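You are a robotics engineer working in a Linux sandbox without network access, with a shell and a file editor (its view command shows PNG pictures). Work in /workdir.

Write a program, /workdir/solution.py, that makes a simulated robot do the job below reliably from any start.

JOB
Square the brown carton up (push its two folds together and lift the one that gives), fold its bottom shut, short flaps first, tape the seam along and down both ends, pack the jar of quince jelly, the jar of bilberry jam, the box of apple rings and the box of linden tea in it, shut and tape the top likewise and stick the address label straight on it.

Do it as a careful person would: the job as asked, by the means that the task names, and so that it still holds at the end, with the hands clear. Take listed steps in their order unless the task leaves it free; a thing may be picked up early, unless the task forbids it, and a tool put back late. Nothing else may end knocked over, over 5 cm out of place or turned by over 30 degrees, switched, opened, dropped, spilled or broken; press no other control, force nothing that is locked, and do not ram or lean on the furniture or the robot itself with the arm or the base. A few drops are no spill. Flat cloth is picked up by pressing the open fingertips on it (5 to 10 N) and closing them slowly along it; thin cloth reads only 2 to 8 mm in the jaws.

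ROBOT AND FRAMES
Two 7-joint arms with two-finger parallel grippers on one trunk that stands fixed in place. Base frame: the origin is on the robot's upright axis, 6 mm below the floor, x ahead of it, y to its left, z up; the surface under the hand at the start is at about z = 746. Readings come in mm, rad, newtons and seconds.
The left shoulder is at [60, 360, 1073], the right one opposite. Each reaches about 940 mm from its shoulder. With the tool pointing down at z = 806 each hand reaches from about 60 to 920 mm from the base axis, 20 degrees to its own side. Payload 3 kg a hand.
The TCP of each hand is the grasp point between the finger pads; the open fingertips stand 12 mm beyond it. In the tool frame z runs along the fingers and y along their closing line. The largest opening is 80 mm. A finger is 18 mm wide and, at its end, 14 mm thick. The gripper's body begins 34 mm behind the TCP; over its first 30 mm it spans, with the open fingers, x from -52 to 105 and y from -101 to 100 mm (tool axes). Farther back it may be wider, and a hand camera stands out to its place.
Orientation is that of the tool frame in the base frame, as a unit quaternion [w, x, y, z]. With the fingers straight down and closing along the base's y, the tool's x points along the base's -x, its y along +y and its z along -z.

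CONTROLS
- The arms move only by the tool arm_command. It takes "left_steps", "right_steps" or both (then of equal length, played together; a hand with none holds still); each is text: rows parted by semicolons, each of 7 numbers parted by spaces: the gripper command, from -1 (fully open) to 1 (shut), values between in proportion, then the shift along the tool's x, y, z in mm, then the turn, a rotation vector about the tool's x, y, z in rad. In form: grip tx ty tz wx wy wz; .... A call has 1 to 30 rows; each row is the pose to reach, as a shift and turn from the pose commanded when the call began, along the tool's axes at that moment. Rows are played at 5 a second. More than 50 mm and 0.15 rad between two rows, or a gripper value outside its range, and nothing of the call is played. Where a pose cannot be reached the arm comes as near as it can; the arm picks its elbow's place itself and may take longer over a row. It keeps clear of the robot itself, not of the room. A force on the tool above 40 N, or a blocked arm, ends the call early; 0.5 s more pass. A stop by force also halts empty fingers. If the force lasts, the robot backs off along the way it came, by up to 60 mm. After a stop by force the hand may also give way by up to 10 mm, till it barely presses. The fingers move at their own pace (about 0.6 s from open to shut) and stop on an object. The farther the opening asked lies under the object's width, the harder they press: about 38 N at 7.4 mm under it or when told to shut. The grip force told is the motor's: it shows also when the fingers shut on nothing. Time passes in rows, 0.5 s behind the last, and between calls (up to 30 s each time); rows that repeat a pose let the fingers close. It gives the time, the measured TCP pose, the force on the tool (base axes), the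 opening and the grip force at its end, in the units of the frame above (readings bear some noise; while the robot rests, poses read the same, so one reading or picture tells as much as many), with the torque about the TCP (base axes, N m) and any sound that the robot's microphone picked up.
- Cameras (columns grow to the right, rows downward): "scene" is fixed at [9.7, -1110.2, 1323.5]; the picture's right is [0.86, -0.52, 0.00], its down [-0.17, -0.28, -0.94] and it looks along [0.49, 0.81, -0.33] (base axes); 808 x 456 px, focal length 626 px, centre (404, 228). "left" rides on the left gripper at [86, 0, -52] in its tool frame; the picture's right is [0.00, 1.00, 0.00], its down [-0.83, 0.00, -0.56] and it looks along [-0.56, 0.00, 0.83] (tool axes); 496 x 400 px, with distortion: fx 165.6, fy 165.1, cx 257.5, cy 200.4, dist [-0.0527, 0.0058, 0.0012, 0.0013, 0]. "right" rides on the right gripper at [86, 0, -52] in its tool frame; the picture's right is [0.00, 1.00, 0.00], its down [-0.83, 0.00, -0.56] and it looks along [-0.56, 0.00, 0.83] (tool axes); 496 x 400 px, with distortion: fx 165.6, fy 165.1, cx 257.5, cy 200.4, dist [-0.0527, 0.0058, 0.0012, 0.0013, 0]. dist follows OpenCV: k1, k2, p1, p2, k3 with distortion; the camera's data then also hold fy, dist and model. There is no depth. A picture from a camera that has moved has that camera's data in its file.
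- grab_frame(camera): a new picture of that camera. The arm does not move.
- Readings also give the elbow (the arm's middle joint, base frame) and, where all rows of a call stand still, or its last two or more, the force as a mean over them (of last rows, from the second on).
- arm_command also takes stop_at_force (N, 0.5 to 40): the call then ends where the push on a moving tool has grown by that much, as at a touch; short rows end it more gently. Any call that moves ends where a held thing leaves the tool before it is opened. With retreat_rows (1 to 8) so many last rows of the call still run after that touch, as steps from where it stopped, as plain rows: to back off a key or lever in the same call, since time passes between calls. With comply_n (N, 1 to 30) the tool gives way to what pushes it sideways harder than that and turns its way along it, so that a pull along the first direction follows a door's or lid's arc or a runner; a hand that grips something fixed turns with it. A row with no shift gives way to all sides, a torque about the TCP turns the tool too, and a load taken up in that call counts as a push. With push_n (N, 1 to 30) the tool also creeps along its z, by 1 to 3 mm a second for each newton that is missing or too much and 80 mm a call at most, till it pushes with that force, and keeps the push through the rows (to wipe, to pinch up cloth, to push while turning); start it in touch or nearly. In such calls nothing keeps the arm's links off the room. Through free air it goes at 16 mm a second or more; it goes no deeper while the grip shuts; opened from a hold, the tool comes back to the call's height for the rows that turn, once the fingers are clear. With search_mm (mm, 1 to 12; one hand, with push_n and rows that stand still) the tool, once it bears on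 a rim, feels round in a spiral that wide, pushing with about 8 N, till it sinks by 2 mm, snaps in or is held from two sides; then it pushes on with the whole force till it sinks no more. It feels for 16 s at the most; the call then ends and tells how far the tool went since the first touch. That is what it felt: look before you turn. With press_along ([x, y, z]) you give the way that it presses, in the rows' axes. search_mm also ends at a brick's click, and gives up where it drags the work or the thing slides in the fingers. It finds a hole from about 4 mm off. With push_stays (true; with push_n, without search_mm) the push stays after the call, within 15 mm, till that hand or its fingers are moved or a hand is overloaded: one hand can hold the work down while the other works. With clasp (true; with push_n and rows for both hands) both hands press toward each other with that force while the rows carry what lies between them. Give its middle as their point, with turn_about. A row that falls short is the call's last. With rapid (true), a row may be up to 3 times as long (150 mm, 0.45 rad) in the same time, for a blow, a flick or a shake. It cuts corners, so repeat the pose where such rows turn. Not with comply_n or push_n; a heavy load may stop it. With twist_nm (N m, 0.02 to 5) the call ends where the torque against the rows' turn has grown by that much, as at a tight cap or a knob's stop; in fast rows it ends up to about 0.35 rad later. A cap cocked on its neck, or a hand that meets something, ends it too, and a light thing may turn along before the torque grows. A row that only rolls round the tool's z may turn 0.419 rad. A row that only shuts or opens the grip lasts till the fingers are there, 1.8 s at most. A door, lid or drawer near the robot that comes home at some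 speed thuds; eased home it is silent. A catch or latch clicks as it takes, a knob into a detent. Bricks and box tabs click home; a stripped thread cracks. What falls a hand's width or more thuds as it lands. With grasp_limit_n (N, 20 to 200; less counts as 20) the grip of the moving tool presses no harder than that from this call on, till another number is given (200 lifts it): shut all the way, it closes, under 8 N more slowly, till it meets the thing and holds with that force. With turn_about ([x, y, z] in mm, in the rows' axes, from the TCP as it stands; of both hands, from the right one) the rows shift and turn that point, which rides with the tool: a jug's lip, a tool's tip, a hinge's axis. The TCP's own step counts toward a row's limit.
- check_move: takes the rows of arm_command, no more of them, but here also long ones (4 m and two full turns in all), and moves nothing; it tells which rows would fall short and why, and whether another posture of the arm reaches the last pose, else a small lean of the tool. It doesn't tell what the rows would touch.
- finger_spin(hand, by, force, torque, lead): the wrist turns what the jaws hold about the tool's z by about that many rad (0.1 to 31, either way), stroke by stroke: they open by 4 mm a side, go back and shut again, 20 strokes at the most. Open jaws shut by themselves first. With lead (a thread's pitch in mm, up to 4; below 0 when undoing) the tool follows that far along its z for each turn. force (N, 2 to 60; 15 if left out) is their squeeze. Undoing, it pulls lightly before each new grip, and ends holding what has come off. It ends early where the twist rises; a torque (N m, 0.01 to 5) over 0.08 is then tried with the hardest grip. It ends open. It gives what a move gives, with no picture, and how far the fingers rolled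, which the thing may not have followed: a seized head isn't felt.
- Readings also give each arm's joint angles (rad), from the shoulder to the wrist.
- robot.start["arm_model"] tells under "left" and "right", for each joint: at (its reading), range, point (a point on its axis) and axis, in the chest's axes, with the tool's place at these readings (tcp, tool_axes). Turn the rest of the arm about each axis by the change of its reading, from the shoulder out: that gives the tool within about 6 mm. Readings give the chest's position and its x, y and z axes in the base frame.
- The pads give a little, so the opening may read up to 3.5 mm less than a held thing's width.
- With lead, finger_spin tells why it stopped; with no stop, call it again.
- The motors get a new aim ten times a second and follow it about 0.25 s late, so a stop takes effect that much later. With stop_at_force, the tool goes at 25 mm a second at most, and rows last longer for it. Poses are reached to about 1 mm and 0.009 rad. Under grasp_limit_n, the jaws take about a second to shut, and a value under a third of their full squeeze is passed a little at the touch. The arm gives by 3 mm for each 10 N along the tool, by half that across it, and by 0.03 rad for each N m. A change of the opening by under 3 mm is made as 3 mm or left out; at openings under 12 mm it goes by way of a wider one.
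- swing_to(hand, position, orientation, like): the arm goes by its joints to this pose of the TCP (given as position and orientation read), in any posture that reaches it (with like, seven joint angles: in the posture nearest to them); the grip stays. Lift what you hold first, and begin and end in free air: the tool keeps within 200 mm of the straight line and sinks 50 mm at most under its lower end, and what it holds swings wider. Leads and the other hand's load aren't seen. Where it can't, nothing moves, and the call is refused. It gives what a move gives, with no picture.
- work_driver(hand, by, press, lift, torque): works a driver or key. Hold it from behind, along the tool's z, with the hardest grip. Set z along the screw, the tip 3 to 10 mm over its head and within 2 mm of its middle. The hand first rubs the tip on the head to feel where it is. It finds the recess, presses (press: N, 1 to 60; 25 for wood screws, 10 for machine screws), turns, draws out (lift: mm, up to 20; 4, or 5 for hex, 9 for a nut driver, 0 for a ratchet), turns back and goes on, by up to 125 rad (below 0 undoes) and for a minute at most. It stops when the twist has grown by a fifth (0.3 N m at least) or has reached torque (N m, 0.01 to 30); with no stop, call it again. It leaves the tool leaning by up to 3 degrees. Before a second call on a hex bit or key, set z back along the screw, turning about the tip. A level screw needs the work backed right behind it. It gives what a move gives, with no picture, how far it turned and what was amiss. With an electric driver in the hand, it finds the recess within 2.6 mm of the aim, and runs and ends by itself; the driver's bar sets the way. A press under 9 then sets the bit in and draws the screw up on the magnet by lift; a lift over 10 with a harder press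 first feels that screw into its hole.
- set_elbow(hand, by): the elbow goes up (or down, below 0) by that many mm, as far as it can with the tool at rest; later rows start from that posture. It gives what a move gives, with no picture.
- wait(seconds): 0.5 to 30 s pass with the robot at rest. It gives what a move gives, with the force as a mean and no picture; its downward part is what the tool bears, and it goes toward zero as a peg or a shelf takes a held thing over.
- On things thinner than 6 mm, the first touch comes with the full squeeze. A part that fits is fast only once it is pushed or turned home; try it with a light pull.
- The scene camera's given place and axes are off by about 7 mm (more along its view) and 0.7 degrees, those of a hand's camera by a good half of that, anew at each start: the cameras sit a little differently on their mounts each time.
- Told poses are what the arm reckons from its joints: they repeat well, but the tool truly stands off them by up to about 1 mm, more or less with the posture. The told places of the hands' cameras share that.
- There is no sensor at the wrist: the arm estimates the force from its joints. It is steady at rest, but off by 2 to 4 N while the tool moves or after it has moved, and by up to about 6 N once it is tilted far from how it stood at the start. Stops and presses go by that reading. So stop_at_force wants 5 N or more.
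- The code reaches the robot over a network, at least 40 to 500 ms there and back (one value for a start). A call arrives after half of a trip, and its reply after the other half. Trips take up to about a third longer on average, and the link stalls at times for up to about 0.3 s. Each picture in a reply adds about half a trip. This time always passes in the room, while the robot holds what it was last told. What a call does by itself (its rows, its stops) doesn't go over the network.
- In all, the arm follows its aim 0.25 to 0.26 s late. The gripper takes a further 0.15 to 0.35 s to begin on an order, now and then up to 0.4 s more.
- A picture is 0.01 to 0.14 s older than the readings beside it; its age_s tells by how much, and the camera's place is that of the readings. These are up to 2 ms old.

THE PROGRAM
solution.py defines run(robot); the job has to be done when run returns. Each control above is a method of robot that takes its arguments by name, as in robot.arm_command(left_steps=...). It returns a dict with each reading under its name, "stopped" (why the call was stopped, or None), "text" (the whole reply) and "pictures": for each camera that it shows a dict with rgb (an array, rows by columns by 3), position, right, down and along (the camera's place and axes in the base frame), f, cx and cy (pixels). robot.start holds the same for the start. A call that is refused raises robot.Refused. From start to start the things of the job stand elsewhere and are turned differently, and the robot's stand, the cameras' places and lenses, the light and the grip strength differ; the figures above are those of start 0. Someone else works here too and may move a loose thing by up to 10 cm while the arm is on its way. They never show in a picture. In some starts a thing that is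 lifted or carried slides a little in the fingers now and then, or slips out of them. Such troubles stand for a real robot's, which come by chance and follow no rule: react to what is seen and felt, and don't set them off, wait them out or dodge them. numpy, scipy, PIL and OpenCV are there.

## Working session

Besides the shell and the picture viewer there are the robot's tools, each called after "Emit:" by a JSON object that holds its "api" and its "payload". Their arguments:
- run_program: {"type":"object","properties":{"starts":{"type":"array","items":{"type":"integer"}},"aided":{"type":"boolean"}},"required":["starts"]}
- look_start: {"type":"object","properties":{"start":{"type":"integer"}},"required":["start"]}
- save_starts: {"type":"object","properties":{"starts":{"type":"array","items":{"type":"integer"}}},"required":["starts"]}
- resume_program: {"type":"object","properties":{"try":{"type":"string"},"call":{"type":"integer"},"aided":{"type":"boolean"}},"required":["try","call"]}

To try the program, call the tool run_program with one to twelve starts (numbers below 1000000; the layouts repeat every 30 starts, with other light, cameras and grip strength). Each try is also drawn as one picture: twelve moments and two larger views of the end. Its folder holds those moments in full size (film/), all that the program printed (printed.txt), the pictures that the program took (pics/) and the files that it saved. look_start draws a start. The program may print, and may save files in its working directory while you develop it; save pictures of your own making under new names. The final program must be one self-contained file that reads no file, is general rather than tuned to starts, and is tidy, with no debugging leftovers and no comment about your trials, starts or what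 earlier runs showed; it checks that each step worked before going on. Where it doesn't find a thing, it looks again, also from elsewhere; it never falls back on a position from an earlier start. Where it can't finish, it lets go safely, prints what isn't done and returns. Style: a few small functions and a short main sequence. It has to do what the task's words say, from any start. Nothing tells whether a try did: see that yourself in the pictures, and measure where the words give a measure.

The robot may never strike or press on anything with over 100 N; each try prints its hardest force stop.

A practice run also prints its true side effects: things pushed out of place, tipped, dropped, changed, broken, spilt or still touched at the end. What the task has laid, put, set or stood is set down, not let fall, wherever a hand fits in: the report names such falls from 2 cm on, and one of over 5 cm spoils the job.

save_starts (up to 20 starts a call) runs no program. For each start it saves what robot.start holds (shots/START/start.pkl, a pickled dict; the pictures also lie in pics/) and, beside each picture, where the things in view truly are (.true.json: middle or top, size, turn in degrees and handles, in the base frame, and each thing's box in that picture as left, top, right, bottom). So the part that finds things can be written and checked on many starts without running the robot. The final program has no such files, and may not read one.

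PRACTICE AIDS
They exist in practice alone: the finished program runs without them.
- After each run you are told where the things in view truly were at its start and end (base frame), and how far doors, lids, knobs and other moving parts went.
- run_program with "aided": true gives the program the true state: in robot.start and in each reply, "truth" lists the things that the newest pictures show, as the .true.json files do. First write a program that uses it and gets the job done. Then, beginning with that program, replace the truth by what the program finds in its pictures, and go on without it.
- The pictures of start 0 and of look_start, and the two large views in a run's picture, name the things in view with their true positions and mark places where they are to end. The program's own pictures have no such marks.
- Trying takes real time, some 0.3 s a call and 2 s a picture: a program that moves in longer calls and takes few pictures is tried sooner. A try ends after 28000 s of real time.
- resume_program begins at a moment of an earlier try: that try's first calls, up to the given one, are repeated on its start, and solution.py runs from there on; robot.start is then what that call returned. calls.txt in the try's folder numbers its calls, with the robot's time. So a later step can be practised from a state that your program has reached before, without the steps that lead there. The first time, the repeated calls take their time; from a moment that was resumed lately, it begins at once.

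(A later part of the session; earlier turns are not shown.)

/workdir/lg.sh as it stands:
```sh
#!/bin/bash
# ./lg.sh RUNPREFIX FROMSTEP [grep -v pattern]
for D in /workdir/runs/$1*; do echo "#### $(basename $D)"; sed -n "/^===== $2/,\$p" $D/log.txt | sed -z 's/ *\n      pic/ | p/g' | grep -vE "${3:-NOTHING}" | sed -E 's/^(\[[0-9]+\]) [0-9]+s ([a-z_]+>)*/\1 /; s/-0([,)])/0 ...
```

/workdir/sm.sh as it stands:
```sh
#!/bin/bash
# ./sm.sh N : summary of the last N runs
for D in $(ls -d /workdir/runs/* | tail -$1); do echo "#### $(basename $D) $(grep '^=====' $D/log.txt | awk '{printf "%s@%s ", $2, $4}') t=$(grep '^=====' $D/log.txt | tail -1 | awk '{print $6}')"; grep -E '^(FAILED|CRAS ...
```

Emit:
{"api": "run_program", "payload": {"starts": [45,46,49,52,57,59,60,63,64,71], "aided": true}}

```text
start 45: the program ran to its end; ended at 1370 s after 605 calls; force stops 0; side effects: none; picture: runs/082_start45/film.png
truly, at the start (base frame, mm): brown carton middle [612.0, 16.0, 735.0], turned -91.0 degrees; jar of quince jelly middle [807.0, 4.0, 764.0], turned 26.0 degrees; brown carton inside top [567.0, 17.0, 821.0], turned -91.0 degrees; jar of bilberry jam middle [778.0, -317.0, 764.0], turned 4.0 degrees; box of apple rings middle [537.0, -330.0, 753.0], turned 19.0 degrees; box of linden tea middle [574.0, 313.0, 751.0], turned 155.0 degrees; address label middle [746.0, 316.0, 808.0], turned -105.0 degrees; brown carton back bottom flap middle [515.0, -152.0, 745.0], turned to 0.0 degrees (shut 90.0, open 0.0); brown carton right bottom flap middle [518.0, -187.0, 738.0], turned to -0.0 degrees (shut 90.0, open 0.0); brown carton back wall middle [608.0, -154.0, 745.0], turned to 178.0 degrees (shut 90.0, open 0.0); brown carton right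 wall middle [608.0, -189.0, 738.0], turned to 2.0 degrees (shut 90.0, open 0.0); brown carton left bottom flap middle [523.0, 53.0, 742.0], turned to 0.0 degrees (shut 90.0, open 0.0); brown carton back top flap middle [702.0, -156.0, 745.0], turned to 0.0 degrees (shut 90.0, open 0.0); brown carton left wall middle [613.0, 51.0, 742.0], turned to 2.0 degrees (shut 90.0, open 0.0); brown carton right top flap middle [698.0, -191.0, 738.0], turned to -0.0 degrees (shut 90.0, open 0.0); label feeder middle [771.0, 309.0, 770.0], turned -105.0 degrees
truly, at the end (base frame, mm): brown carton middle [570.0, 89.0, 785.0], turned 0.0 degrees; address label middle [569.0, 46.0, 838.0], turned -88.0 degrees; brown carton front top flap middle [570.0, 46.0, 836.0], turned to 89.8 degrees (shut 90.0, open 0.0); brown carton back top flap middle [577.0, -41.0, 836.0], turned to 89.6 degrees (shut 90.0, open 0.0); brown carton back wall middle [577.0, -84.0, 785.0], turned to 92.3 degrees (shut 90.0, open 0.0); brown carton left top flap middle [494.0, 4.0, 832.0], turned to 89.7 degrees (shut 90.0, open 0.0); brown carton left wall middle [451.0, 2.0, 785.0], turned to 87.7 degrees (shut 90.0, open 0.0); blue tape gun middle [680.0, -470.0, 762.0], turned 17.0 degrees; label feeder middle [771.0, 309.0, 770.0], turned -105.0 degrees; brown carton back bottom flap middle [577.0, -41.0, 735.0], turned to 90.0 degrees (shut 90.0, open 0.0)
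truly, parts that move: brown carton back bottom flap turns from 90 (shut) to 0 (open) degrees: 0 at the start, -1.5 to 90.3 on the way, 90 at the end; brown carton right bottom flap turns from 90 (shut) to 0 (open) degrees: -0 at the start, -0 to 94.1 on the way, 89.7 at the end; brown carton back wall turns from 90 (shut) to 0 (open) degrees: 178 at the start, 85.4 to 178 on the way, 92.3 at the end; brown carton right wall turns from 90 (shut) to 0 (open) degrees: 2 at the start, 2 to 94.6 on the way, 87.7 at the end; brown carton left bottom flap turns from 90 (shut) to 0 (open) degrees: 0 at the start, 0 to 90 on the way, 89.7 at the end; brown carton back top flap turns from 90 (shut) to 0 (open) degrees: 0 at the start, 0 to 90.3 on the way, 89.6 at the end; brown carton left wall turns from 90 (shut) to 0 (open) degrees: 2 at the start, 2 to 94.6 on the way, 87.7 at the end; brown carton right top flap turns from 90 (shut) to 0 (open) degrees: -0 at the start, -0 to 93.1 on the way, 89.7 at the end

start 46: the program ran to its end; ended at 1558 s after 756 calls; force stops 1, the hardest at 40 N; side effects: none; picture: runs/082_start46/film.png
truly, at the start (base frame, mm): brown carton middle [610.0, 17.0, 743.0], turned -69.0 degrees; jar of quince jelly middle [649.0, 253.0, 772.0], turned 54.0 degrees; brown carton inside top [568.0, 1.0, 830.0], turned -69.0 degrees; jar of bilberry jam middle [835.0, -336.0, 772.0], turned -18.0 degrees; box of apple rings middle [695.0, -337.0, 761.0], turned -63.0 degrees; box of linden tea middle [543.0, 240.0, 759.0], turned 170.0 degrees; address label middle [785.0, 201.0, 816.0], turned -107.0 degrees; brown carton back bottom flap middle [582.0, -175.0, 753.0], turned to 0.0 degrees (shut 90.0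, open 0.0); brown carton right bottom flap middle [598.0, -207.0, 746.0], turned to -0.0 degrees (shut 90.0, open 0.0); brown carton back wall middle [670.0, -142.0, 753.0], turned to 178.0 degrees (shut 90.0, open 0.0); brown carton right wall middle [682.0, -175.0, 746.0], turned to 2.0 degrees (shut 90.0, open 0.0); label feeder middle [810.0, 193.0, 779.0], turned -107.0 degrees; brown carton front bottom flap middle [522.0, -16.0, 743.0], turned to 0.0 degrees (shut 90.0, open 0.0); brown carton left top flap middle [681.0, 81.0, 750.0], turned to 0.0 degrees (shut 90.0, open 0.0); brown carton left bottom flap middle [513.0, 18.0, 750.0], turned to 0.0 degrees (shut 90.0, open 0.0); brown carton back top flap middle [758.0, -109.0, 753.0], turned to 0.0 degrees (shut 90.0, open 0.0)
truly, at the end (base frame, mm): brown carton middle [601.0, 135.0, 793.0], turned 0.0 degrees; address label middle [601.0, 89.0, 846.0], turned -88.0 degrees; brown carton front top flap middle [601.0, 92.0, 844.0], turned to 89.7 degrees (shut 90.0, open 0.0); brown carton left top flap middle [525.0, 50.0, 840.0], turned to 89.7 degrees (shut 90.0, open 0.0); brown carton left wall middle [482.0, 48.0, 794.0], turned to 87.7 degrees (shut 90.0, open 0.0); brown carton back top flap middle [607.0, 5.0, 844.0], turned to 89.6 degrees (shut 90.0, open 0.0); brown carton back wall middle [607.0, -38.0, 794.0], turned to 92.3 degrees (shut 90.0, open 0.0)
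truly, parts that move: brown carton back bottom flap turns from 90 (shut) to 0 (open) degrees: 0 at the start, -1.5 to 90.3 on the way, 90 at the end; brown carton right bottom flap turns from 90 (shut) to 0 (open) degrees: -0 at the start, -0 to 93.9 on the way, 89.7 at the end; brown carton back wall turns from 90 (shut) to 0 (open) degrees: 178 at the start, 85.3 to 178 on the way, 92.3 at the end; brown carton right wall turns from 90 (shut) to 0 (open) degrees: 2 at the start, 2 to 94.7 on the way, 87.7 at the end; brown carton front bottom flap turns from 90 (shut) to 0 (open) degrees: 0 at the start, -2.4 to 90.3 on the way, 90 at the end; brown carton left top flap turns from 90 (shut) to 0 (open) degrees: 0 at the start, 0 to 90.6 on the way, 89.7 at the end; brown carton left bottom flap turns from 90 (shut) to 0 (open) degrees: 0 at the start, 0 to 90 on the way, 89.7 at the end; brown carton back top flap turns from 90 (shut) to 0 (open) degrees: 0 at the start, 0 to 90.3 on the way, 89.6 at the end

start 49: the program ran to its end; ended at 1251 s after 603 calls; force stops 0; side effects: none; picture: runs/082_start49/film.png
truly, at the start (base frame, mm): brown carton middle [485.0, 62.0, 737.0], turned -88.0 degrees; jar of quince jelly middle [327.0, 259.0, 766.0], turned 126.0 degrees; brown carton inside top [440.0, 61.0, 824.0], turned -88.0 degrees; jar of bilberry jam middle [518.0, -306.0, 766.0], turned -172.0 degrees; box of apple rings middle [599.0, -288.0, 755.0], turned 12.0 degrees; box of linden tea middle [373.0, 360.0, 753.0], turned -141.0 degrees; address label middle [614.0, 296.0, 811.0], turned -88.0 degrees; label feeder middle [639.0, 297.0, 773.0], turned -88.0 degrees; brown carton back top flap middle [583.0,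 -105.0, 747.0], turned to 0.0 degrees (shut 90.0, open 0.0); brown carton right wall middle [490.0, -143.0, 740.0], turned to 2.0 degrees (shut 90.0, open 0.0); brown carton back wall middle [490.0, -108.0, 747.0], turned to 178.0 degrees (shut 90.0, open 0.0); blue tape gun middle [532.0, -435.0, 764.0], turned 7.0 degrees; brown carton right bottom flap middle [401.0, -145.0, 740.0], turned to -0.0 degrees (shut 90.0, open 0.0); brown carton back bottom flap middle [396.0, -110.0, 747.0], turned to 0.0 degrees (shut 90.0, open 0.0); brown carton left wall middle [484.0, 97.0, 744.0], turned to 2.0 degrees (shut 90.0, open 0.0); brown carton left top flap middle [574.0, 100.0, 744.0], turned to 0.0 degrees (shut 90.0, open 0.0)
truly, at the end (base frame, mm): brown carton middle [480.0, 58.0, 788.0], turned 0.0 degrees; address label middle [485.0, 12.0, 841.0], turned -89.0 degrees; brown carton back top flap middle [487.0, -72.0, 839.0], turned to 89.8 degrees (shut 90.0, open 0.0); brown carton back wall middle [487.0, -115.0, 788.0], turned to 92.3 degrees (shut 90.0, open 0.0); label feeder middle [640.0, 297.0, 773.0], turned -88.0 degrees; blue tape gun middle [540.0, -430.0, 764.0], turned 8.0 degrees; brown carton left top flap middle [405.0, -27.0, 835.0], turned to 89.7 degrees (shut 90.0, open 0.0); brown carton front top flap middle [480.0, 15.0, 839.0], turned to 89.9 degrees (shut 90.0, open 0.0); brown carton right top flap middle [562.0, -30.0, 835.0], turned to 89.7 degrees (shut 90.0, open 0.0); brown carton back bottom flap middle [487.0, -72.0, 737.0], turned to 90.0 degrees (shut 90.0, open 0.0); brown carton left wall middle [362.0, -29.0, 788.0], turned to 87.7 degrees (shut 90.0, open 0.0); brown carton right wall middle [605.0, -28.0, 788.0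], turned to 87.7 degrees (shut 90.0, open 0.0)
truly, parts that move: brown carton back top flap turns from 90 (shut) to 0 (open) degrees: 0 at the start, -0.8 to 90.3 on the way, 89.8 at the end; brown carton right wall turns from 90 (shut) to 0 (open) degrees: 2 at the start, 2 to 94.8 on the way, 87.7 at the end; brown carton back wall turns from 90 (shut) to 0 (open) degrees: 178 at the start, 85.2 to 178 on the way, 92.3 at the end; brown carton right bottom flap turns from 90 (shut) to 0 (open) degrees: -0 at the start, -0 to 92.6 on the way, 89.7 at the end; brown carton back bottom flap turns from 90 (shut) to 0 (open) degrees: 0 at the start, -1.5 to 90.3 on the way, 90 at the end; brown carton left wall turns from 90 (shut) to 0 (open) degrees: 2 at the start, 2 to 94.8 on the way, 87.7 at the end; brown carton left top flap turns from 90 (shut) to 0 (open) degrees: 0 at the start, 0 to 91.2 on the way, 89.7 at the end; brown carton front top flap turns from 90 (shut) to 0 (open) degrees: 0 at the start, -0.7 to 90.3 on the way, 89.9 at the end

start 52: the program ran to its end; ended at 1271 s after 647 calls; force stops 0; side effects: none; picture: runs/082_start52/film.png
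truly, at the start (base frame, mm): brown carton middle [530.0, 43.0, 742.0], turned -93.0 degrees; jar of quince jelly middle [423.0, 295.0, 771.0], turned 111.0 degrees; brown carton inside top [486.0, 45.0, 829.0], turned -93.0 degrees; jar of bilberry jam middle [535.0, -299.0, 771.0], turned -97.0 degrees; box of apple rings middle [391.0, -293.0, 760.0], turned -108.0 degrees; box of linden tea middle [551.0, 348.0, 758.0], turned -110.0 degrees; address label middle [705.0, 192.0, 816.0], turned -64.0 degrees; leaflet middle [842.0, -126.0, 873.0], turned -103.0 degrees; brown carton back top flap middle [614.0, -133.0, 752.0], turned to 0.0 degrees (shut 90.0, open 0.0); label feeder middle [728.0, 203.0, 778.0], turned -64.0 degrees; brown carton back wall middle [520.0, -127.0, 752.0], turned to 178.0 degrees (shut 90.0, open 0.0); brown carton front top flap middle [624.0, 37.0, 742.0], turned to 0.0 degrees (shut 90.0, open 0.0); brown carton left top flap middle [622.0, 72.0, 749.0], turned to 0.0 degrees (shut 90.0, open 0.0); brown carton back bottom flap middle [426.0, -121.0, 752.0], turned to 0.0 degrees (shut 90.0, open 0.0); brown carton left wall middle [532.0, 78.0, 749.0], turned to 2.0 degrees (shut 90.0, open 0.0); blue tape gun middle [610.0, -448.0, 769.0], turned -5.0 degrees
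truly, at the end (base frame, mm): brown carton middle [507.0, 89.0, 793.0], turned 0.0 degrees; address label middle [511.0, 43.0, 846.0], turned -89.0 degrees; brown carton front top flap middle [507.0, 46.0, 844.0], turned to 90.0 degrees (shut 90.0, open 0.0); brown carton back top flap middle [514.0, -42.0, 844.0], turned to 90.0 degrees (shut 90.0, open 0.0); brown carton back wall middle [514.0, -85.0, 793.0], turned to 92.3 degrees (shut 90.0, open 0.0); brown carton left top flap middle [431.0, 3.0, 840.0], turned to 89.8 degrees (shut 90.0, open 0.0); blue tape gun middle [620.0, -440.0, 769.0], turned -3.0 degrees; brown carton right top flap middle [589.0, 1.0, 840.0], turned to 89.8 degrees (shut 90.0, open 0.0); label feeder middle [728.0, 203.0, 778.0], turned -64.0 degrees; brown carton left wall middle [388.0, 2.0, 793.0], turned to 87.7 degrees (shut 90.0, open 0.0)
truly, parts that move: brown carton back top flap turns from 90 (shut) to 0 (open) degrees: 0 at the start, 0 to 90.3 on the way, 90 at the end; brown carton back wall turns from 90 (shut) to 0 (open) degrees: 178 at the start, 85.2 to 178 on the way, 92.3 at the end; brown carton front top flap turns from 90 (shut) to 0 (open) degrees: 0 at the start, -0.1 to 90.3 on the way, 90 at the end; brown carton left top flap turns from 90 (shut) to 0 (open) degrees: 0 at the start, 0 to 90.3 on the way, 89.8 at the end; brown carton back bottom flap turns from 90 (shut) to 0 (open) degrees: 0 at the start, -1.5 to 90.3 on the way, 90 at the end; brown carton left wall turns from 90 (shut) to 0 (open) degrees: 2 at the start, 2 to 94.8 on the way, 87.7 at the end; brown carton left bottom flap turns from 90 (shut) to 0 (open) degrees: 0 at the start, 0 to 90 on the way, 89.7 at the end; brown carton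 front bottom flap turns from 90 (shut) to 0 (open) degrees: 0 at the start, -2.5 to 90.3 on the way, 90 at the end

start 57: the program ran to its end; ended at 1288 s after 625 calls; force stops 0; side effects: none; picture: runs/082_start57/film.png
truly, at the start (base frame, mm): jar of quince jelly middle [572.0, 381.0, 776.0], turned 12.0 degrees; brown carton inside top [616.0, 38.0, 834.0], turned -91.0 degrees; jar of bilberry jam middle [439.0, -158.0, 776.0], turned 94.0 degrees; box of apple rings middle [740.0, -323.0, 765.0], turned -144.0 degrees; box of linden tea middle [469.0, 52.0, 763.0], turned 103.0 degrees; address label middle [769.0, 268.0, 820.0], turned -133.0 degrees; brown carton back bottom flap middle [563.0, -131.0, 757.0], turned to 0.0 degrees (shut 90.0, open 0.0); brown carton right bottom flap middle [566.0, -166.0, 750.0], turned to -0.0 degrees (shut 90.0, open 0.0); brown carton back wall middle [657.0, -133.0, 757.0], turned to 178.0 degrees (shut 90.0, open 0.0); brown carton right wall middle [656.0, -168.0, 750.0], turned to 2.0 degrees (shut 90.0, open 0.0); brown carton right top flap middle [746.0, -170.0, 750.0], turned to -0.0 degrees (shut 90.0, open 0.0); brown carton back top flap middle [751.0, -135.0, 757.0], turned to 0.0 degrees (shut 90.0, open 0.0); brown carton left bottom flap middle [572.0, 74.0, 754.0], turned to 0.0 degrees (shut 90.0, open 0.0); brown carton front bottom flap middle [567.0, 39.0, 747.0], turned to 0.0 degrees (shut 90.0, open 0.0); brown carton left wall middle [662.0, 72.0, 754.0], turned to 2.0 degrees (shut 90.0, open 0.0); label feeder middle [788.0, 251.0, 783.0], turned -133.0 degrees
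truly, at the end (base frame, mm): brown carton middle [559.0, 88.0, 797.0], turned 0.0 degrees; address label middle [232.0, 21.0, 44.0], turned 99.0 degrees; brown carton front top flap middle [559.0, 45.0, 848.0], turned to 90.0 degrees (shut 90.0, open 0.0); brown carton back top flap middle [566.0, -42.0, 848.0], turned to 89.9 degrees (shut 90.0, open 0.0); brown carton back wall middle [566.0, -85.0, 798.0], turned to 92.3 degrees (shut 90.0, open 0.0); brown carton left top flap middle [484.0, 3.0, 844.0], turned to 89.7 degrees (shut 90.0, open 0.0); brown carton left wall middle [441.0, 1.0, 798.0], turned to 87.7 degrees (shut 90.0, open 0.0); blue tape gun middle [654.0, -507.0, 774.0], turned 12.0 degrees; label feeder middle [788.0, 251.0, 783.0], turned -133.0 degrees
truly, parts that move: brown carton back bottom flap turns from 90 (shut) to 0 (open) degrees: 0 at the start, -1.5 to 90.3 on the way, 90 at the end; brown carton right bottom flap turns from 90 (shut) to 0 (open) degrees: -0 at the start, -0 to 91.5 on the way, 89.7 at the end; brown carton back wall turns from 90 (shut) to 0 (open) degrees: 178 at the start, 85 to 178 on the way, 92.3 at the end; brown carton right wall turns from 90 (shut) to 0 (open) degrees: 2 at the start, 2 to 95 on the way, 87.7 at the end; brown carton right top flap turns from 90 (shut) to 0 (open) degrees: -0 at the start, -0 to 92.6 on the way, 89.7 at the end; brown carton back top flap turns from 90 (shut) to 0 (open) degrees: 0 at the start, 0 to 90.3 on the way, 89.9 at the end; brown carton left bottom flap turns from 90 (shut) to 0 (open) degrees: 0 at the start, 0 to 90 on the way, 89.7 at the end; brown carton front bottom flap turns from 90 (shut) to 0 (open) degrees: 0 at the start, -2.1 to 90.3 on the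 way, 90 at the end
FAILED press_label

start 59: the program ran to its end; ended at 1450 s after 676 calls; force stops 0; side effects: none; picture: runs/082_start59/film.png
truly, at the start (base frame, mm): jar of quince jelly middle [781.0, 180.0, 772.0], turned -47.0 degrees; brown carton inside top [504.0, 88.0, 829.0], turned -100.0 degrees; jar of bilberry jam middle [763.0, -151.0, 772.0], turned 106.0 degrees; box of apple rings middle [460.0, -288.0, 761.0], turned -100.0 degrees; box of linden tea middle [525.0, 306.0, 759.0], turned 132.0 degrees; address label middle [806.0, 325.0, 816.0], turned -112.0 degrees; brown carton left bottom flap middle [465.0, 131.0, 750.0], turned to 0.0 degrees (shut 90.0, open 0.0); brown carton left wall middle [554.0, 115.0, 750.0], turned to 2.0 degrees (shut 90.0, open 0.0); brown carton front bottom flap middle [455.0, 97.0, 743.0], turned to 0.0 degrees (shut 90.0, open 0.0); brown carton back top flap middle [609.0, -104.0, 752.0], turned to 0.0 degrees (shut 90.0, open 0.0); brown carton right top flap middle [599.0, -138.0, 746.0], turned to -0.0 degrees (shut 90.0, open 0.0); brown carton back wall middle [517.0, -87.0, 752.0], turned to 178.0 degrees (shut 90.0, open 0.0); brown carton right wall middle [511.0, -122.0, 746.0], turned to 2.0 degrees (shut 90.0, open 0.0); brown carton left top flap middle [642.0, 99.0, 750.0], turned to 0.0 degrees (shut 90.0, open 0.0); brown carton back bottom flap middle [425.0, -70.0, 752.0], turned to 0.0 degrees (shut 90.0, open 0.0); brown carton right bottom flap middle [422.0, -105.0, 746.0], turned to -0.0 degrees (shut 90.0, open 0.0)
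truly, at the end (base frame, mm): brown carton middle [539.0, 88.0, 793.0], turned 0.0 degrees; address label middle [535.0, 35.0, 846.0], turned -94.0 degrees; brown carton front top flap middle [539.0, 45.0, 844.0], turned to 89.9 degrees (shut 90.0, open 0.0); brown carton back top flap middle [546.0, -42.0, 844.0], turned to 89.9 degrees (shut 90.0, open 0.0); brown carton back wall middle [546.0, -86.0, 793.0], turned to 92.3 degrees (shut 90.0, open 0.0); brown carton left top flap middle [464.0, 2.0, 840.0], turned to 89.7 degrees (shut 90.0, open 0.0); blue tape gun middle [679.0, -393.0, 770.0], turned 4.0 degrees; brown carton left wall middle [421.0, 0.0, 793.0], turned to 87.7 degrees (shut 90.0, open 0.0)
truly, parts that move: brown carton left bottom flap turns from 90 (shut) to 0 (open) degrees: 0 at the start, 0 to 90 on the way, 89.7 at the end; brown carton left wall turns from 90 (shut) to 0 (open) degrees: 2 at the start, 2 to 95.1 on the way, 87.7 at the end; brown carton front bottom flap turns from 90 (shut) to 0 (open) degrees: 0 at the start, -2.1 to 90.3 on the way, 90 at the end; brown carton back top flap turns from 90 (shut) to 0 (open) degrees: 0 at the start, 0 to 90.3 on the way, 89.9 at the end; brown carton right top flap turns from 90 (shut) to 0 (open) degrees: -0 at the start, -0 to 92.8 on the way, 89.7 at the end; brown carton back wall turns from 90 (shut) to 0 (open) degrees: 178 at the start, 84.9 to 178 on the way, 92.3 at the end; brown carton right wall turns from 90 (shut) to 0 (open) degrees: 2 at the start, 2 to 95.1 on the way, 87.7 at the end; brown carton left top flap turns from 90 (shut) to 0 (open) degrees: 0 at the start, 0 to 90.5 on the way, 89.7 at the end

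start 60: the program ran to its end; ended at 1421 s after 618 calls; force stops 0; side effects: none; picture: runs/082_start60/film.png
truly, at the start (base frame, mm): jar of quince jelly middle [469.0, 329.0, 762.0], turned -66.0 degrees; brown carton inside top [677.0, 18.0, 820.0], turned -94.0 degrees; jar of bilberry jam middle [697.0, -301.0, 762.0], turned 77.0 degrees; box of apple rings middle [486.0, -173.0, 751.0], turned 155.0 degrees; box of linden tea middle [460.0, -49.0, 749.0], turned 3.0 degrees; address label middle [699.0, 223.0, 807.0], turned -88.0 degrees; label feeder middle [725.0, 223.0, 769.0], turned -88.0 degrees; brown carton back bottom flap middle [617.0, -149.0, 743.0], turned to 0.0 degrees (shut 90.0, open 0.0); brown carton right bottom flap middle [619.0, -184.0, 736.0], turned to -0.0 degrees (shut 90.0, open 0.0); brown carton back wall middle [711.0, -155.0, 743.0], turned to 178.0 degrees (shut 90.0, open 0.0); brown carton right wall middle [708.0, -190.0, 736.0], turned to 2.0 degrees (shut 90.0, open 0.0); brown carton left bottom flap middle [634.0, 56.0, 740.0], turned to 0.0 degrees (shut 90.0, open 0.0); brown carton front bottom flap middle [628.0, 21.0, 733.0], turned to 0.0 degrees (shut 90.0, open 0.0); brown carton back top flap middle [804.0, -161.0, 743.0], turned to 0.0 degrees (shut 90.0, open 0.0); brown carton right top flap middle [798.0, -196.0, 736.0], turned to -0.0 degrees (shut 90.0, open 0.0); brown carton left wall middle [724.0, 50.0, 740.0], turned to 2.0 degrees (shut 90.0, open 0.0)
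truly, at the end (base frame, mm): brown carton middle [538.0, 8.0, 784.0], turned 0.0 degrees; address label middle [536.0, -36.0, 837.0], turned -89.0 degrees; brown carton back top flap middle [544.0, -122.0, 835.0], turned to 89.9 degrees (shut 90.0, open 0.0); brown carton back wall middle [544.0, -165.0, 784.0], turned to 92.3 degrees (shut 90.0, open 0.0); brown carton left top flap middle [462.0, -77.0, 831.0], turned to 89.7 degrees (shut 90.0, open 0.0); brown carton right top flap middle [620.0, -80.0, 831.0], turned to 89.7 degrees (shut 90.0, open 0.0); brown carton front top flap middle [538.0, -35.0, 835.0], turned to 90.0 degrees (shut 90.0, open 0.0); brown carton left wall middle [419.0, -78.0, 784.0], turned to 87.7 degrees (shut 90.0, open 0.0); brown carton back bottom flap middle [544.0, -122.0, 733.0], turned to 90.0 degrees (shut 90.0, open 0.0); label feeder middle [725.0, 223.0, 769.0], turned -89.0 degrees; blue tape gun middle [669.0, -509.0, 760.0], turned 16.0 degrees
truly, parts that move: brown carton back bottom flap turns from 90 (shut) to 0 (open) degrees: 0 at the start, -1.5 to 90.3 on the way, 90 at the end; brown carton right bottom flap turns from 90 (shut) to 0 (open) degrees: -0 at the start, -0 to 93.9 on the way, 89.7 at the end; brown carton back wall turns from 90 (shut) to 0 (open) degrees: 178 at the start, 85.3 to 178 on the way, 92.3 at the end; brown carton right wall turns from 90 (shut) to 0 (open) degrees: 2 at the start, 2 to 94.7 on the way, 87.7 at the end; brown carton left bottom flap turns from 90 (shut) to 0 (open) degrees: 0 at the start, 0 to 90 on the way, 89.7 at the end; brown carton front bottom flap turns from 90 (shut) to 0 (open) degrees: 0 at the start, -2.3 to 90.3 on the way, 90 at the end; brown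 carton back top flap turns from 90 (shut) to 0 (open) degrees: 0 at the start, -0.7 to 90.3 on the way, 89.9 at the end; brown carton right top flap turns from 90 (shut) to 0 (open) degrees: -0 at the start, -0 to 92.8 on the way, 89.7 at the end

start 63: the program ran to its end; ended at 965 s after 479 calls; force stops 1, the hardest at 112 N; side effects: parcel quince was dropped, not set down; jar of quince jelly was let fall 16 cm into its place; picture: runs/082_start63/film.png
truly, at the start (base frame, mm): brown carton middle [459.0, 113.0, 739.0], turned -50.0 degrees; jar of quince jelly middle [467.0, 343.0, 768.0], turned -24.0 degrees; brown carton inside top [424.0, 85.0, 826.0], turned -50.0 degrees; jar of bilberry jam middle [405.0, -140.0, 768.0], turned 23.0 degrees; box of apple rings middle [357.0, -263.0, 757.0], turned -89.0 degrees; box of linden tea middle [497.0, 453.0, 755.0], turned 68.0 degrees; address label middle [650.0, 348.0, 812.0], turned -81.0 degrees; brown carton left top flap middle [505.0, 198.0, 746.0], turned to 0.0 degrees (shut 90.0, open 0.0); label feeder middle [675.0, 352.0, 775.0], turned -81.0 degrees; brown carton front top flap middle [531.0, 174.0, 739.0], turned to 0.0 degrees (shut 90.0, open 0.0); brown carton back bottom flap middle [496.0, -77.0, 749.0], turned to 0.0 degrees (shut 90.0, open 0.0); brown carton left wall middle [436.0, 140.0, 746.0], turned to 2.0 degrees (shut 90.0, open 0.0); brown carton right bottom flap middle [521.0, -102.0, 742.0], turned to -0.0 degrees (shut 90.0, open 0.0); brown carton back wall middle [568.0, -17.0, 749.0], turned to 178.0 degrees (shut 90.0, open 0.0); brown carton right wall middle [591.0, -44.0, 742.0], turned to 2.0 degrees (shut 90.0, open 0.0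); brown carton back top flap middle [640.0, 43.0, 749.0], turned to 0.0 degrees (shut 90.0, open 0.0)
truly, at the end (base frame, mm): brown carton middle [598.0, 15.0, 790.0], turned -91.0 degrees; jar of quince jelly middle [778.0, 287.0, 763.0], turned 44.0 degrees; jar of bilberry jam middle [722.0, -440.0, 768.0], turned 23.0 degrees; box of apple rings middle [539.0, 90.0, 764.0], turned -91.0 degrees; box of linden tea middle [535.0, -57.0, 762.0], turned 90.0 degrees; address label middle [650.0, 348.0, 812.0], turned -81.0 degrees; brown carton left top flap middle [513.0, 135.0, 880.0], turned to 0.3 degrees (shut 90.0, open 0.0); brown carton right top flap middle [510.0, -109.0, 880.0], turned to -1.0 degrees (shut 90.0, open 0.0); brown carton left wall middle [513.0, 135.0, 790.0], turned to 87.8 degrees (shut 90.0, open 0.0); blue tape gun middle [425.0, -412.0, 766.0], turned -8.0 degrees; brown carton back top flap middle [425.0, 11.0, 883.0], turned to 0.2 degrees (shut 90.0, open 0.0); brown carton right wall middle [509.0, -108.0, 790.0], turned to 87.8 degrees (shut 90.0, open 0.0); brown carton front top flap middle [598.0, 15.0, 883.0], turned to 0.1 degrees (shut 90.0, open 0.0); label feeder middle [675.0, 352.0, 775.0], turned -81.0 degrees; brown carton left bottom flap middle [514.0, 92.0, 743.0], turned to 89.9 degrees (shut 90.0, open 0.0); brown carton back wall middle [424.0, 11.0, 790.0], turned to 92.2 degrees (shut 90.0, open 0.0)
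truly, parts that move: brown carton left top flap turns from 90 (shut) to 0 (open) degrees: 0 at the start, 0 to 0.3 on the way, 0.3 at the end; brown carton front top flap turns from 90 (shut) to 0 (open) degrees: 0 at the start, -0.4 to 0.9 on the way, 0.1 at the end; brown carton back bottom flap turns from 90 (shut) to 0 (open) degrees: 0 at the start, -1.5 to 90.3 on the way, 90.1 at the end; brown carton left wall turns from 90 (shut) to 0 (open) degrees: 2 at the start, 2 to 94.4 on the way, 87.8 at the end; brown carton right bottom flap turns from 90 (shut) to 0 (open) degrees: -0 at the start, -0.1 to 93.8 on the way, 89.9 at the end; brown carton back wall turns from 90 (shut) to 0 (open) degrees: 178 at the start, 85.6 to 178 on the way, 92.2 at the end; brown carton right wall turns from 90 (shut) to 0 (open) degrees: 2 at the start, 2 to 94.4 on the way, 87.8 at the end; brown carton back top flap turns from 90 (shut) to 0 (open) degrees: 0 at the start, -0.4 to 0.9 on the way, 0.2 at the end
FAILED pack

start 64: the program ran to its end; ended at 1303 s after 606 calls; force stops 0; side effects: none; picture: runs/082_start64/film.png
truly, at the start (base frame, mm): brown carton middle [398.0, 49.0, 750.0], turned -78.0 degrees; jar of quince jelly middle [387.0, 241.0, 779.0], turned 167.0 degrees; brown carton inside top [355.0, 40.0, 837.0], turned -78.0 degrees; jar of bilberry jam middle [532.0, -302.0, 779.0], turned -124.0 degrees; box of apple rings middle [408.0, -340.0, 768.0], turned -149.0 degrees; box of linden tea middle [516.0, 335.0, 766.0], turned 95.0 degrees; address label middle [673.0, 248.0, 823.0], turned -59.0 degrees; leaflet middle [762.0, -103.0, 881.0], turned -73.0 degrees; brown carton back top flap middle [526.0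, -97.0, 760.0], turned to 0.0 degrees (shut 90.0, open 0.0); brown carton right top flap middle [529.0, -132.0, 753.0], turned to -0.0 degrees (shut 90.0, open 0.0); brown carton back wall middle [434.0, -117.0, 760.0], turned to 178.0 degrees (shut 90.0, open 0.0); brown carton right wall middle [442.0, -151.0, 753.0], turned to 2.0 degrees (shut 90.0, open 0.0); label feeder middle [695.0, 261.0, 786.0], turned -59.0 degrees; brown carton left top flap middle [479.0, 103.0, 757.0], turned to 0.0 degrees (shut 90.0, open 0.0); brown carton front top flap middle [490.0, 69.0, 750.0], turned to 0.0 degrees (shut 90.0, open 0.0); brown carton right bottom flap middle [354.0, -170.0, 753.0], turned to -0.0 degrees (shut 90.0, open 0.0)
truly, at the end (base frame, mm): brown carton middle [448.0, 79.0, 801.0], turned 0.0 degrees; address label middle [453.0, 36.0, 853.0], turned -89.0 degrees; brown carton back top flap middle [456.0, -52.0, 851.0], turned to 90.1 degrees (shut 90.0, open 0.0); brown carton back wall middle [456.0, -95.0, 801.0], turned to 92.3 degrees (shut 90.0, open 0.0); brown carton front top flap middle [449.0, 36.0, 851.0], turned to 90.1 degrees (shut 90.0, open 0.0); blue tape gun middle [509.0, -501.0, 777.0], turned 19.0 degrees; brown carton right top flap middle [531.0, -9.0, 848.0], turned to 89.9 degrees (shut 90.0, open 0.0); label feeder middle [695.0, 261.0, 786.0], turned -58.0 degrees; brown carton left top flap middle [373.0, -7.0, 848.0], turned to 89.9 degrees (shut 90.0, open 0.0); brown carton back bottom flap middle [456.0, -52.0, 750.0], turned to 90.0 degrees (shut 90.0, open 0.0); brown carton right wall middle [574.0, -7.0, 801.0], turned to 87.7 degrees (shut 90.0, open 0.0); brown carton left wall middle [330.0, -9.0, 801.0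], turned to 87.7 degrees (shut 90.0, open 0.0); leaflet middle [762.0, -103.0, 881.0], turned -73.0 degrees
truly, parts that move: brown carton back top flap turns from 90 (shut) to 0 (open) degrees: 0 at the start, -0.9 to 90.3 on the way, 90.1 at the end; brown carton right top flap turns from 90 (shut) to 0 (open) degrees: -0 at the start, -0 to 91.6 on the way, 89.9 at the end; brown carton back wall turns from 90 (shut) to 0 (open) degrees: 178 at the start, 85.1 to 178 on the way, 92.3 at the end; brown carton right wall turns from 90 (shut) to 0 (open) degrees: 2 at the start, 2 to 94.9 on the way, 87.7 at the end; brown carton left top flap turns from 90 (shut) to 0 (open) degrees: 0 at the start, 0 to 91.1 on the way, 89.9 at the end; brown carton front top flap turns from 90 (shut) to 0 (open) degrees: 0 at the start, -0.4 to 90.3 on the way, 90.1 at the end; brown carton right bottom flap turns from 90 (shut) to 0 (open) degrees: -0 at the start, -0 to 90.8 on the way, 89.7 at the end; brown carton left wall turns from 90 (shut) to 0 (open) degrees: 2 at the start, 2 to 94.9 on the way, 87.7 at the end

start 71: the program ran to its end; ended at 1454 s after 619 calls; force stops 0; side effects: none; picture: runs/082_start71/film.png
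truly, at the start (base frame, mm): brown carton middle [419.0, 82.0, 749.0], turned -72.0 degrees; jar of quince jelly middle [496.0, 444.0, 778.0], turned -140.0 degrees; brown carton inside top [377.0, 68.0, 836.0], turned -72.0 degrees; jar of bilberry jam middle [517.0, -237.0, 778.0], turned 124.0 degrees; box of apple rings middle [301.0, -245.0, 767.0], turned -163.0 degrees; box of linden tea middle [595.0, 205.0, 765.0], turned 125.0 degrees; address label middle [726.0, 256.0, 822.0], turned -112.0 degrees; leaflet middle [740.0, -95.0, 880.0], turned -93.0 degrees; brown carton back top flap middle [562.0, -50.0, 759.0], turned to 0.0 degrees (shut 90.0, open 0.0); brown carton right wall middle [483.0, -112.0, 752.0], turned to 2.0 degrees (shut 90.0, open 0.0); brown carton back wall middle [472.0, -79.0, 759.0], turned to 178.0 degrees (shut 90.0, open 0.0); blue tape gun middle [523.0, -404.0, 776.0], turned -4.0 degrees; brown carton left top flap middle [494.0, 144.0, 756.0], turned to 0.0 degrees (shut 90.0, open 0.0); brown carton right bottom flap middle [398.0, -140.0, 752.0], turned to -0.0 degrees (shut 90.0, open 0.0); brown carton back bottom flap middle [383.0, -108.0, 759.0], turned to 0.0 degrees (shut 90.0, open 0.0); label feeder middle [750.0, 246.0, 785.0], turned -112.0 degrees
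truly, at the end (base frame, mm): brown carton middle [469.0, 88.0, 800.0], turned 1.0 degrees; address label middle [475.0, 44.0, 852.0], turned -89.0 degrees; blue tape gun middle [529.0, -400.0, 776.0], turned -3.0 degrees; brown carton front top flap middle [469.0, 45.0, 850.0], turned to 90.0 degrees (shut 90.0, open 0.0); brown carton back top flap middle [477.0, -42.0, 851.0], turned to 89.8 degrees (shut 90.0, open 0.0); brown carton back wall middle [477.0, -85.0, 800.0], turned to 92.3 degrees (shut 90.0, open 0.0); brown carton left top flap middle [394.0, 2.0, 847.0], turned to 89.7 degrees (shut 90.0, open 0.0); brown carton right top flap middle [552.0, 0.0, 847.0], turned to 89.7 degrees (shut 90.0, open 0.0); label feeder middle [750.0, 246.0, 785.0], turned -112.0 degrees; leaflet middle [740.0, -95.0, 880.0], turned -93.0 degrees; brown carton back bottom flap middle [477.0, -42.0, 749.0], turned to 90.0 degrees (shut 90.0, open 0.0); brown carton left wall middle [351.0, 0.0, 800.0], turned to 87.7 degrees (shut 90.0, open 0.0)
truly, parts that move: brown carton back top flap turns from 90 (shut) to 0 (open) degrees: 0 at the start, -0.6 to 90.3 on the way, 89.8 at the end; brown carton right wall turns from 90 (shut) to 0 (open) degrees: 2 at the start, 2 to 94.6 on the way, 87.7 at the end; brown carton back wall turns from 90 (shut) to 0 (open) degrees: 178 at the start, 85.4 to 178 on the way, 92.3 at the end; brown carton left top flap turns from 90 (shut) to 0 (open) degrees: 0 at the start, 0 to 92 on the way, 89.7 at the end; brown carton right bottom flap turns from 90 (shut) to 0 (open) degrees: -0 at the start, -0 to 92.3 on the way, 89.7 at the end; brown carton back bottom flap turns from 90 (shut) to 0 (open) degrees: 0 at the start,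 -1.5 to 90.3 on the way, 90 at the end; brown carton front top flap turns from 90 (shut) to 0 (open) degrees: 0 at the start, -0.1 to 90.3 on the way, 90 at the end; brown carton left wall turns from 90 (shut) to 0 (open) degrees: 2 at the start, 2 to 94.6 on the way, 87.7 at the end
```

```bash
cd /workdir; ./sm.sh 10
```

```text
#### 082_start45 survey@0 make_room@20 square_up@83 stand_up@122 fold_bottom@140 tape_bottom@178 turn_over@256 pack@295 fold_top@390 tape_top@442 stick_label@518 press_label@576 end@602  t=1368.0
CHECK label 0.74 (-3.7,2.6,2.0) true ['(2.0)', 0]
CHECK label 0.74 (-2.8,3.0,1.7) true ['(2.0)', 0]
#### 082_start46 survey@0 make_room@20 square_up@96 stand_up@135 fold_bottom@153 tape_bottom@191 turn_over@405 pack@444 fold_top@539 tape_top@591 stick_label@669 press_label@727 end@753  t=1556.9
[324] feel:500 R(696,-525,773) e(0,0,0) F(2,-1,0) g42 ## stopped in row 2 (right hand): the force on the tool passed its limit at 40 N (the readings are from after the stop); the commanded pose is now the measured one
[336] feel:500 R(698,-525,772) e(0,0,0) F(-0,1,-0) g42 ## stopped in row 3 (right hand): the force on the tool changed by as much as was asked; the commanded pose now lies on the row's line, as far along as the tool got
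[348] feel:500 R(698,-524,772) e(0,0,0) F(-1,0,-1) g42 ## stopped in row 3 (right hand): the force on the tool changed by as much as was asked; the commanded pose now lies on the row's line, as far along as the tool got
[392] feel:500 R(713,-526,770) e(0,0,0) F(1,-1,-1) g22 ## stopped in row 2 (right hand): the force on the tool changed by as much as was asked; the commanded pose now lies on the row's line, as far along as the tool got
CHECK label 0.77 (2.9,1.2,1.3) true ['(2.0)', 0]
CHECK label 0.77 (2.7,0.8,1.4) true ['(2.0)', 0]
#### 082_start49 survey@0 make_room@20 square_up@58 stand_up@97 fold_bottom@115 tape_bottom@153 turn_over@228 pack@268 fold_top@380 tape_top@432 stick_label@509 press_label@573 end@600  t=1249.6
CHECK label 0.76 (-7.5,-0.3,1.3) true ['(1.0)', 0]
CHECK label 0.76 (-5.6,-1.3,-0.3) true ['(1.0)', 0]
#### 082_start52 survey@0 make_room@20 square_up@77 stand_up@114 fold_bottom@132 tape_bottom@170 turn_over@245 pack@284 fold_top@430 tape_top@482 stick_label@558 press_label@617 end@644  t=1270.7
CHECK gun 0.375 [ -2.5 -0. 29.7 140. -51.5 31.5] 45.3
CHECK fallen linden tea (0.81,0.63,0.54,0.40) False (75,48,36) (587.6,222.1,-48.6) true ['(587,223,758,-138,0)']
 [359] in_place apple rings False (.04,.84) (560.2,-559.2,12.2) true (615,-602,760,8,0)
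CHECK label 0.76 (0.5,-0.2,0.4) true ['(1.0)', 0]
CHECK label 0.75 (-4.8,0.0,0.0) true ['(1.0)', 0]
#### 082_start57 survey@0 make_room@20 square_up@96 stand_up@134 fold_bottom@152 tape_bottom@190 turn_over@266 pack@305 fold_top@400 tape_top@452 stick_label@524 press_label@583  t=1203.0
RETRY press_label: the label does not lie straight on the carton
CHECK label failed 0.030303030303030304 ['(9.0)', 3]
RETRY press_label: the label does not lie straight on the carton
CHECK label failed 0.034482758620689655 ['(9.0)', 3]
RETRY press_label: the label does not lie straight on the carton
FAILED press_label gave up
#### 082_start59 survey@0 make_room@20 square_up@58 stand_up@95 fold_bottom@113 tape_bottom@218 turn_over@294 pack@333 fold_top@461 tape_top@513 stick_label@588 press_label@647 end@673  t=1448.6
[147] travel:1509 L(628,191,1155) e(0,0,0) F(-2,2,2) g80 R(533,-167,1125) e(0,0,0) F(-1,-1,0) g80 ## right hand out of reach, approached as far as the arm can: row 5 (row 5: joint 7 at its end (1 is at the shoulder); short by 20.0
RETRY fold_bottom: a long flap is not between the fingers
[397] carry:1043 L(783,180,877) e(0,0,0) F(1,-0,2) g30 ## stopped in row 5 (left hand): the held thing left the tool; the commanded pose is now the measured one
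CHECK fallen quince jelly (0.74,0.31) False (52,52,62) (781.4,182.5,-163.5) true ['(782,183,772,-44,0)']
CHECK label 0.99 (-4.5,-7.0,-5.1) true ['(-4.0)', 0]
CHECK label 1.00 (-11.6,-7.8,-4.9) true ['(-4.0)', 0]
#### 082_start60 survey@0 make_room@20 square_up@96 stand_up@134 fold_bottom@152 tape_bottom@190 turn_over@265 pack@304 fold_top@399 tape_top@451 stick_label@528 press_label@588 end@615  t=1419.4
CHECK label 0.70 (0.4,1.9,1.4) true ['(1.0)', 0]
CHECK label 0.71 (1.3,2.0,1.2) true ['(1.0)', 0]
#### 082_start63 survey@0 make_room@20 square_up@58 stand_up@109 fold_bottom@127 tape_bottom@165 turn_over@275 pack@314  t=677.2
RETRY pack: the quince jelly is not to be seen
 [456] in_place quince jelly False (.00,.21) (760.1,220.0,-158.8) true (778,287,763,44,98)
 [463] in_place quince jelly False (.12,.15) (507.8,-18.1,-172.2) true (778,287,763,44,98)
[469] travel:972 L(506,-20,891) e(0,0,0) F(-1,-1,3) g80 ## stopped in row 23 (left hand): the force on the tool passed its limit at 112 N (the readings are from after the stop); the commanded pose is now the measured one
RETRY pack: stopped in row 23 (left hand): the force on the tool passed its limit at 112 N (the readings are from after the stop); the commanded pose is now the measured one
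FAILED pack gave up
#### 082_start64 survey@0 make_room@20 square_up@77 stand_up@115 fold_bottom@133 tape_bottom@171 turn_over@247 pack@286 fold_top@381 tape_top@433 stick_label@512 press_label@576 end@603  t=1301.7
CHECK label 0.75 (5.6,2.0,0.8) true ['(1.0)', 0]
CHECK label 0.75 (4.7,2.4,1.8) true ['(1.0)', 0]
#### 082_start71 survey@0 make_room@20 square_up@96 stand_up@135 fold_bottom@153 tape_bottom@191 turn_over@267 pack@306 fold_top@401 tape_top@453 stick_label@530 press_label@589 end@616  t=1451.5
[349] feel:500 R(495,26,797) e(0,0,0) F(1,1,2) g50 ## stopped in row 4 (right hand): the force on the tool changed by as much as was asked; the commanded pose now lies on the row's line, as far along as the tool got
CHECK label 0.74 (-3.4,1.3,-0.6) true ['(0.0)', 0]
CHECK label 0.76 (-1.0,1.7,-0.6) true ['(0.0)', 0]
```

```bash
cd /workdir && ./lg.sh 082_start63 pack | cut -c1-230 | sed -n '/^\[36[0-9]\]/,$p' | head -50
```

```text
[360] pack_box:1384 R(538,-3,809) g67 
[361] grip:1385 R(538,-3,808) g0 
[362] pack_box:1386 R(538,27,780) g0 
[363] grip:1388 R(538,27,780) g15 
[364] grip:1388 R(538,27,780) g30 
[365] grip:1388 R(538,27,780) g45 
[366] pack_box:1389 R(538,14,956) g45 
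 [371] see carton True (.75,.75) (512.1,16.8,-0.7) true lb=90 w=88 c(511.5,13.5,790.0) yaw-1
[372] travel:972 L(758,220,878) g80 
 [373] see quince jelly True (.78,.78) (759.7,220.3,-163.5) true (758,220,768,-24,0)
[374] travel:953 L(760,220,838) g64 
 [375] see quince jelly True (.80,.80) (759.9,220.3,-158.8) true (758,220,768,-24,0)
[376] feel:500 L(760,220,793) g64 
[377] grip:961 L(760,220,793) g44 
[378] carry:1043 L(760,220,893) g44 
[379] travel:1363 L(760,220,1048) g24 ## heard: thud | stopped in row 4 (left hand): the held thing left the tool; the commanded pose is now the measured one
 q [[0.194, 0.55, 0.005, 1.346, -0.003, 1.246, 0.044], [0.162, -0.421, 0.007, 2.443, 0.0, 1.119, 0.169]]
CHECK fallen quince jelly (0.20,0.18) False (52,52,62) (760.1,220.0,-158.8) true ['(778,287,763,44,98)']
RETRY pack: the quince jelly has fallen out of sight
[403] grip:512 L(600,144,1098) g80 
[404] let_go:513 L(600,144,1168) g80 
[405] grip:512 R(601,-144,1098) g80 
[406] let_go:513 R(600,-144,1168) g80 
 [414] see carton True (.76,.76) (511.8,17.6,-0.8) true lb=90 w=88 c(511.5,13.5,790.0) yaw-1
[415] travel:972 L(760,220,878) g80 
 [416] see quince jelly False (.00,.17) (760.1,220.0,-158.8) true (778,287,763,44,98)
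 [421] see quince jelly False (.00,.34) (760.1,220.0,-158.8) true (778,287,763,44,98)
 [442] see quince jelly False (.00,.20) (760.1,220.0,-158.8) true (778,287,763,44,98)
RETRY pack: the quince jelly is not to be seen
[443] grip:512 L(600,144,1098) g80 
[444] let_go:513 L(600,144,1169) g80 
[445] grip:512 R(601,-144,1098) g80 
[446] let_go:513 R(600,-144,1168) g80 
 [454] see carton True (.76,.76) (511.8,17.0,-0.8) true lb=90 w=88 c(511.5,13.5,790.0) yaw-1
[455] travel:972 L(760,220,878) g80 
 [456] see quince jelly False (.00,.21) (760.1,220.0,-158.8) true (778,287,763,44,98)
 [461] see quince jelly True (.00,.44) (507.8,-18.1,-172.2) true (778,287,763,44,98)
[462] travel:972 L(508,-18,877) g80 
 [463] see quince jelly False (.12,.15) (507.8,-18.1,-172.2) true (778,287,763,44,98)
 [468] see quince jelly True (.38,.40) (505.7,-19.5,-171.4) true (778,287,763,44,98)
[469] travel:972 L(506,-20,891) g80 ## stopped in row 23 (left hand): the force on the tool passed its limit at 112 N (the readings are from after the stop); the commanded pose is now the measured one
 q [[0.539, 0.365, 0.168, 2.082, -0.091, 0.703, -1.442], [0.159, -0.419, 0.009, 2.442, 0.005, 1.117, 0.161]]
RETRY pack: stopped in row 23 (left hand): the force on the tool passed its limit at 112 N (the readings are from after the stop); the commanded pose is now the measured one
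[470] grip:512 L(506,-20,891) g80 
[471] let_go:513 L(506,-19,961) g80 
[472] grip:512 R(470,-290,1095) g80 
[473] let_go:513 R(470,-290,1165) g80 
FAILED pack gave up
END lb=90 w=88 c(511.0,13.0,790.0) yaw-1
```

```bash
cd /workdir && ./lg.sh 082_start57 stick_label | cut -c1-160 | head -48
```

```text
#### 082_start57
===== stick_label call 524 t 1088.2
 [529] see carton True (.66,.68) (563.9,87.0,95.7) true lb=90 S fb=90 T w=88 c(562.5,88.0,797.0) yaw-85
[530] travel:1227 L(605,200,958) g0 R(524,-30,961) g0 
[531] slide_shut:1228 L(470,161,958) g0 R(662,13,961) g0 
 [533] see carton True (.51,.54) (560.8,87.7,95.5) true S T w=88 c(562.5,88.0,797.0) yaw-85
[534] slide_shut:1231 L(471,123,904) g0 R(655,53,907) g0 
[535] slide_shut:1232 L(473,109,863) g0 R(654,67,865) g0 
[536] creep:541 L(473,108,862) e(0,0,3) F(-1,2,6) g0 R(654,67,864) e(0,0,4) F(-3,-1,9) g0 
[537] creep:541 L(473,108,862) e(0,0,4) F(-2,2,9) g0 R(654,67,864) e(0,0,4) F(-3,-1,9) g0 
[538] slide_shut:1234 L(475,30,862) e(1,1,5) F(0,5,10) g0 R(652,-27,864) e(1,2,5) F(2,3,6) g0 
[539] slide_shut:1237 L(474,67,922) g0 R(650,-67,925) g0 
[540] slide_shut:1238 L(605,111,958) g0 R(517,-116,961) g0 
 [545] see carton True (.83,.83) (563.8,2.5,90.5) true S B T w=88 c(562.5,1.5,797.0) yaw-90
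[546] travel:1152 L(564,202,1000) g80 R(564,-198,1001) g80 
 [548] see carton True (.64,.67) (559.8,2.6,90.2) true S B T w=88 c(562.5,1.5,797.0) yaw-90
[549] travel:1413 L(756,283,944) g80 
 [550] see feeder True (.76,.76) (770.3,268.6,-42.8) true (769,268,820,-43,0)
[551] take_label:1419 L(782,360,832) g40 
[552] take_label:1420 L(752,328,826) g40 
[553] grip:1421 L(752,326,832) e(1,-1,6) F(-1,0,11) g3 
[554] take_label:1422 L(744,334,916) g0 
[555] travel:1428 L(505,70,916) g0 
[556] travel:1429 R(619,23,1093) g80 
CHECK held 0.525
[558] travel:1446 R(600,-52,905) g0 
[559] lay_label:1447 L(506,70,876) g0 
[560] dab:1440 R(600,27,884) g0 
[561] dab:1441 R(600,27,866) g0 
[562] creep:541 R(600,27,865) e(0,0,2) F(0,0,4) g0 
[563] dab:1440 R(525,24,884) g0 
[564] dab:1441 R(524,25,870) e(0,0,5) F(-2,-3,12) g0 
[565] creep:541 R(524,25,870) e(0,0,3) F(-1,-2,8) g0 
[566] grip:1450 L(506,70,876) g9 
[567] lay_label:1451 L(506,115,882) g9 
[568] lay_label:1452 L(506,220,976) g9 
[569] dab:1440 R(560,46,884) g0 
[570] dab:1441 R(559,47,865) g0 
[571] creep:541 R(559,47,864) e(0,0,3) F(-1,-2,8) g0 
[572] dab:1440 R(602,23,884) g0 
[573] dab:1441 R(601,23,865) g0 
[574] creep:541 R(601,23,864) e(0,0,2) F(1,-1,5) g0 
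[575] dab:1440 R(602,73,884) g0 
[576] dab:1441 R(602,73,865) g0 
[577] creep:541 R(602,73,864) e(0,0,2) F(0,0,4) g0 
[578] dab:1440 R(517,73,884) g0 
[579] dab:1441 R(517,73,865) g0 
[580] creep:541 R(517,73,864) e(0,0,3) F(-2,-1,6) g0 
```

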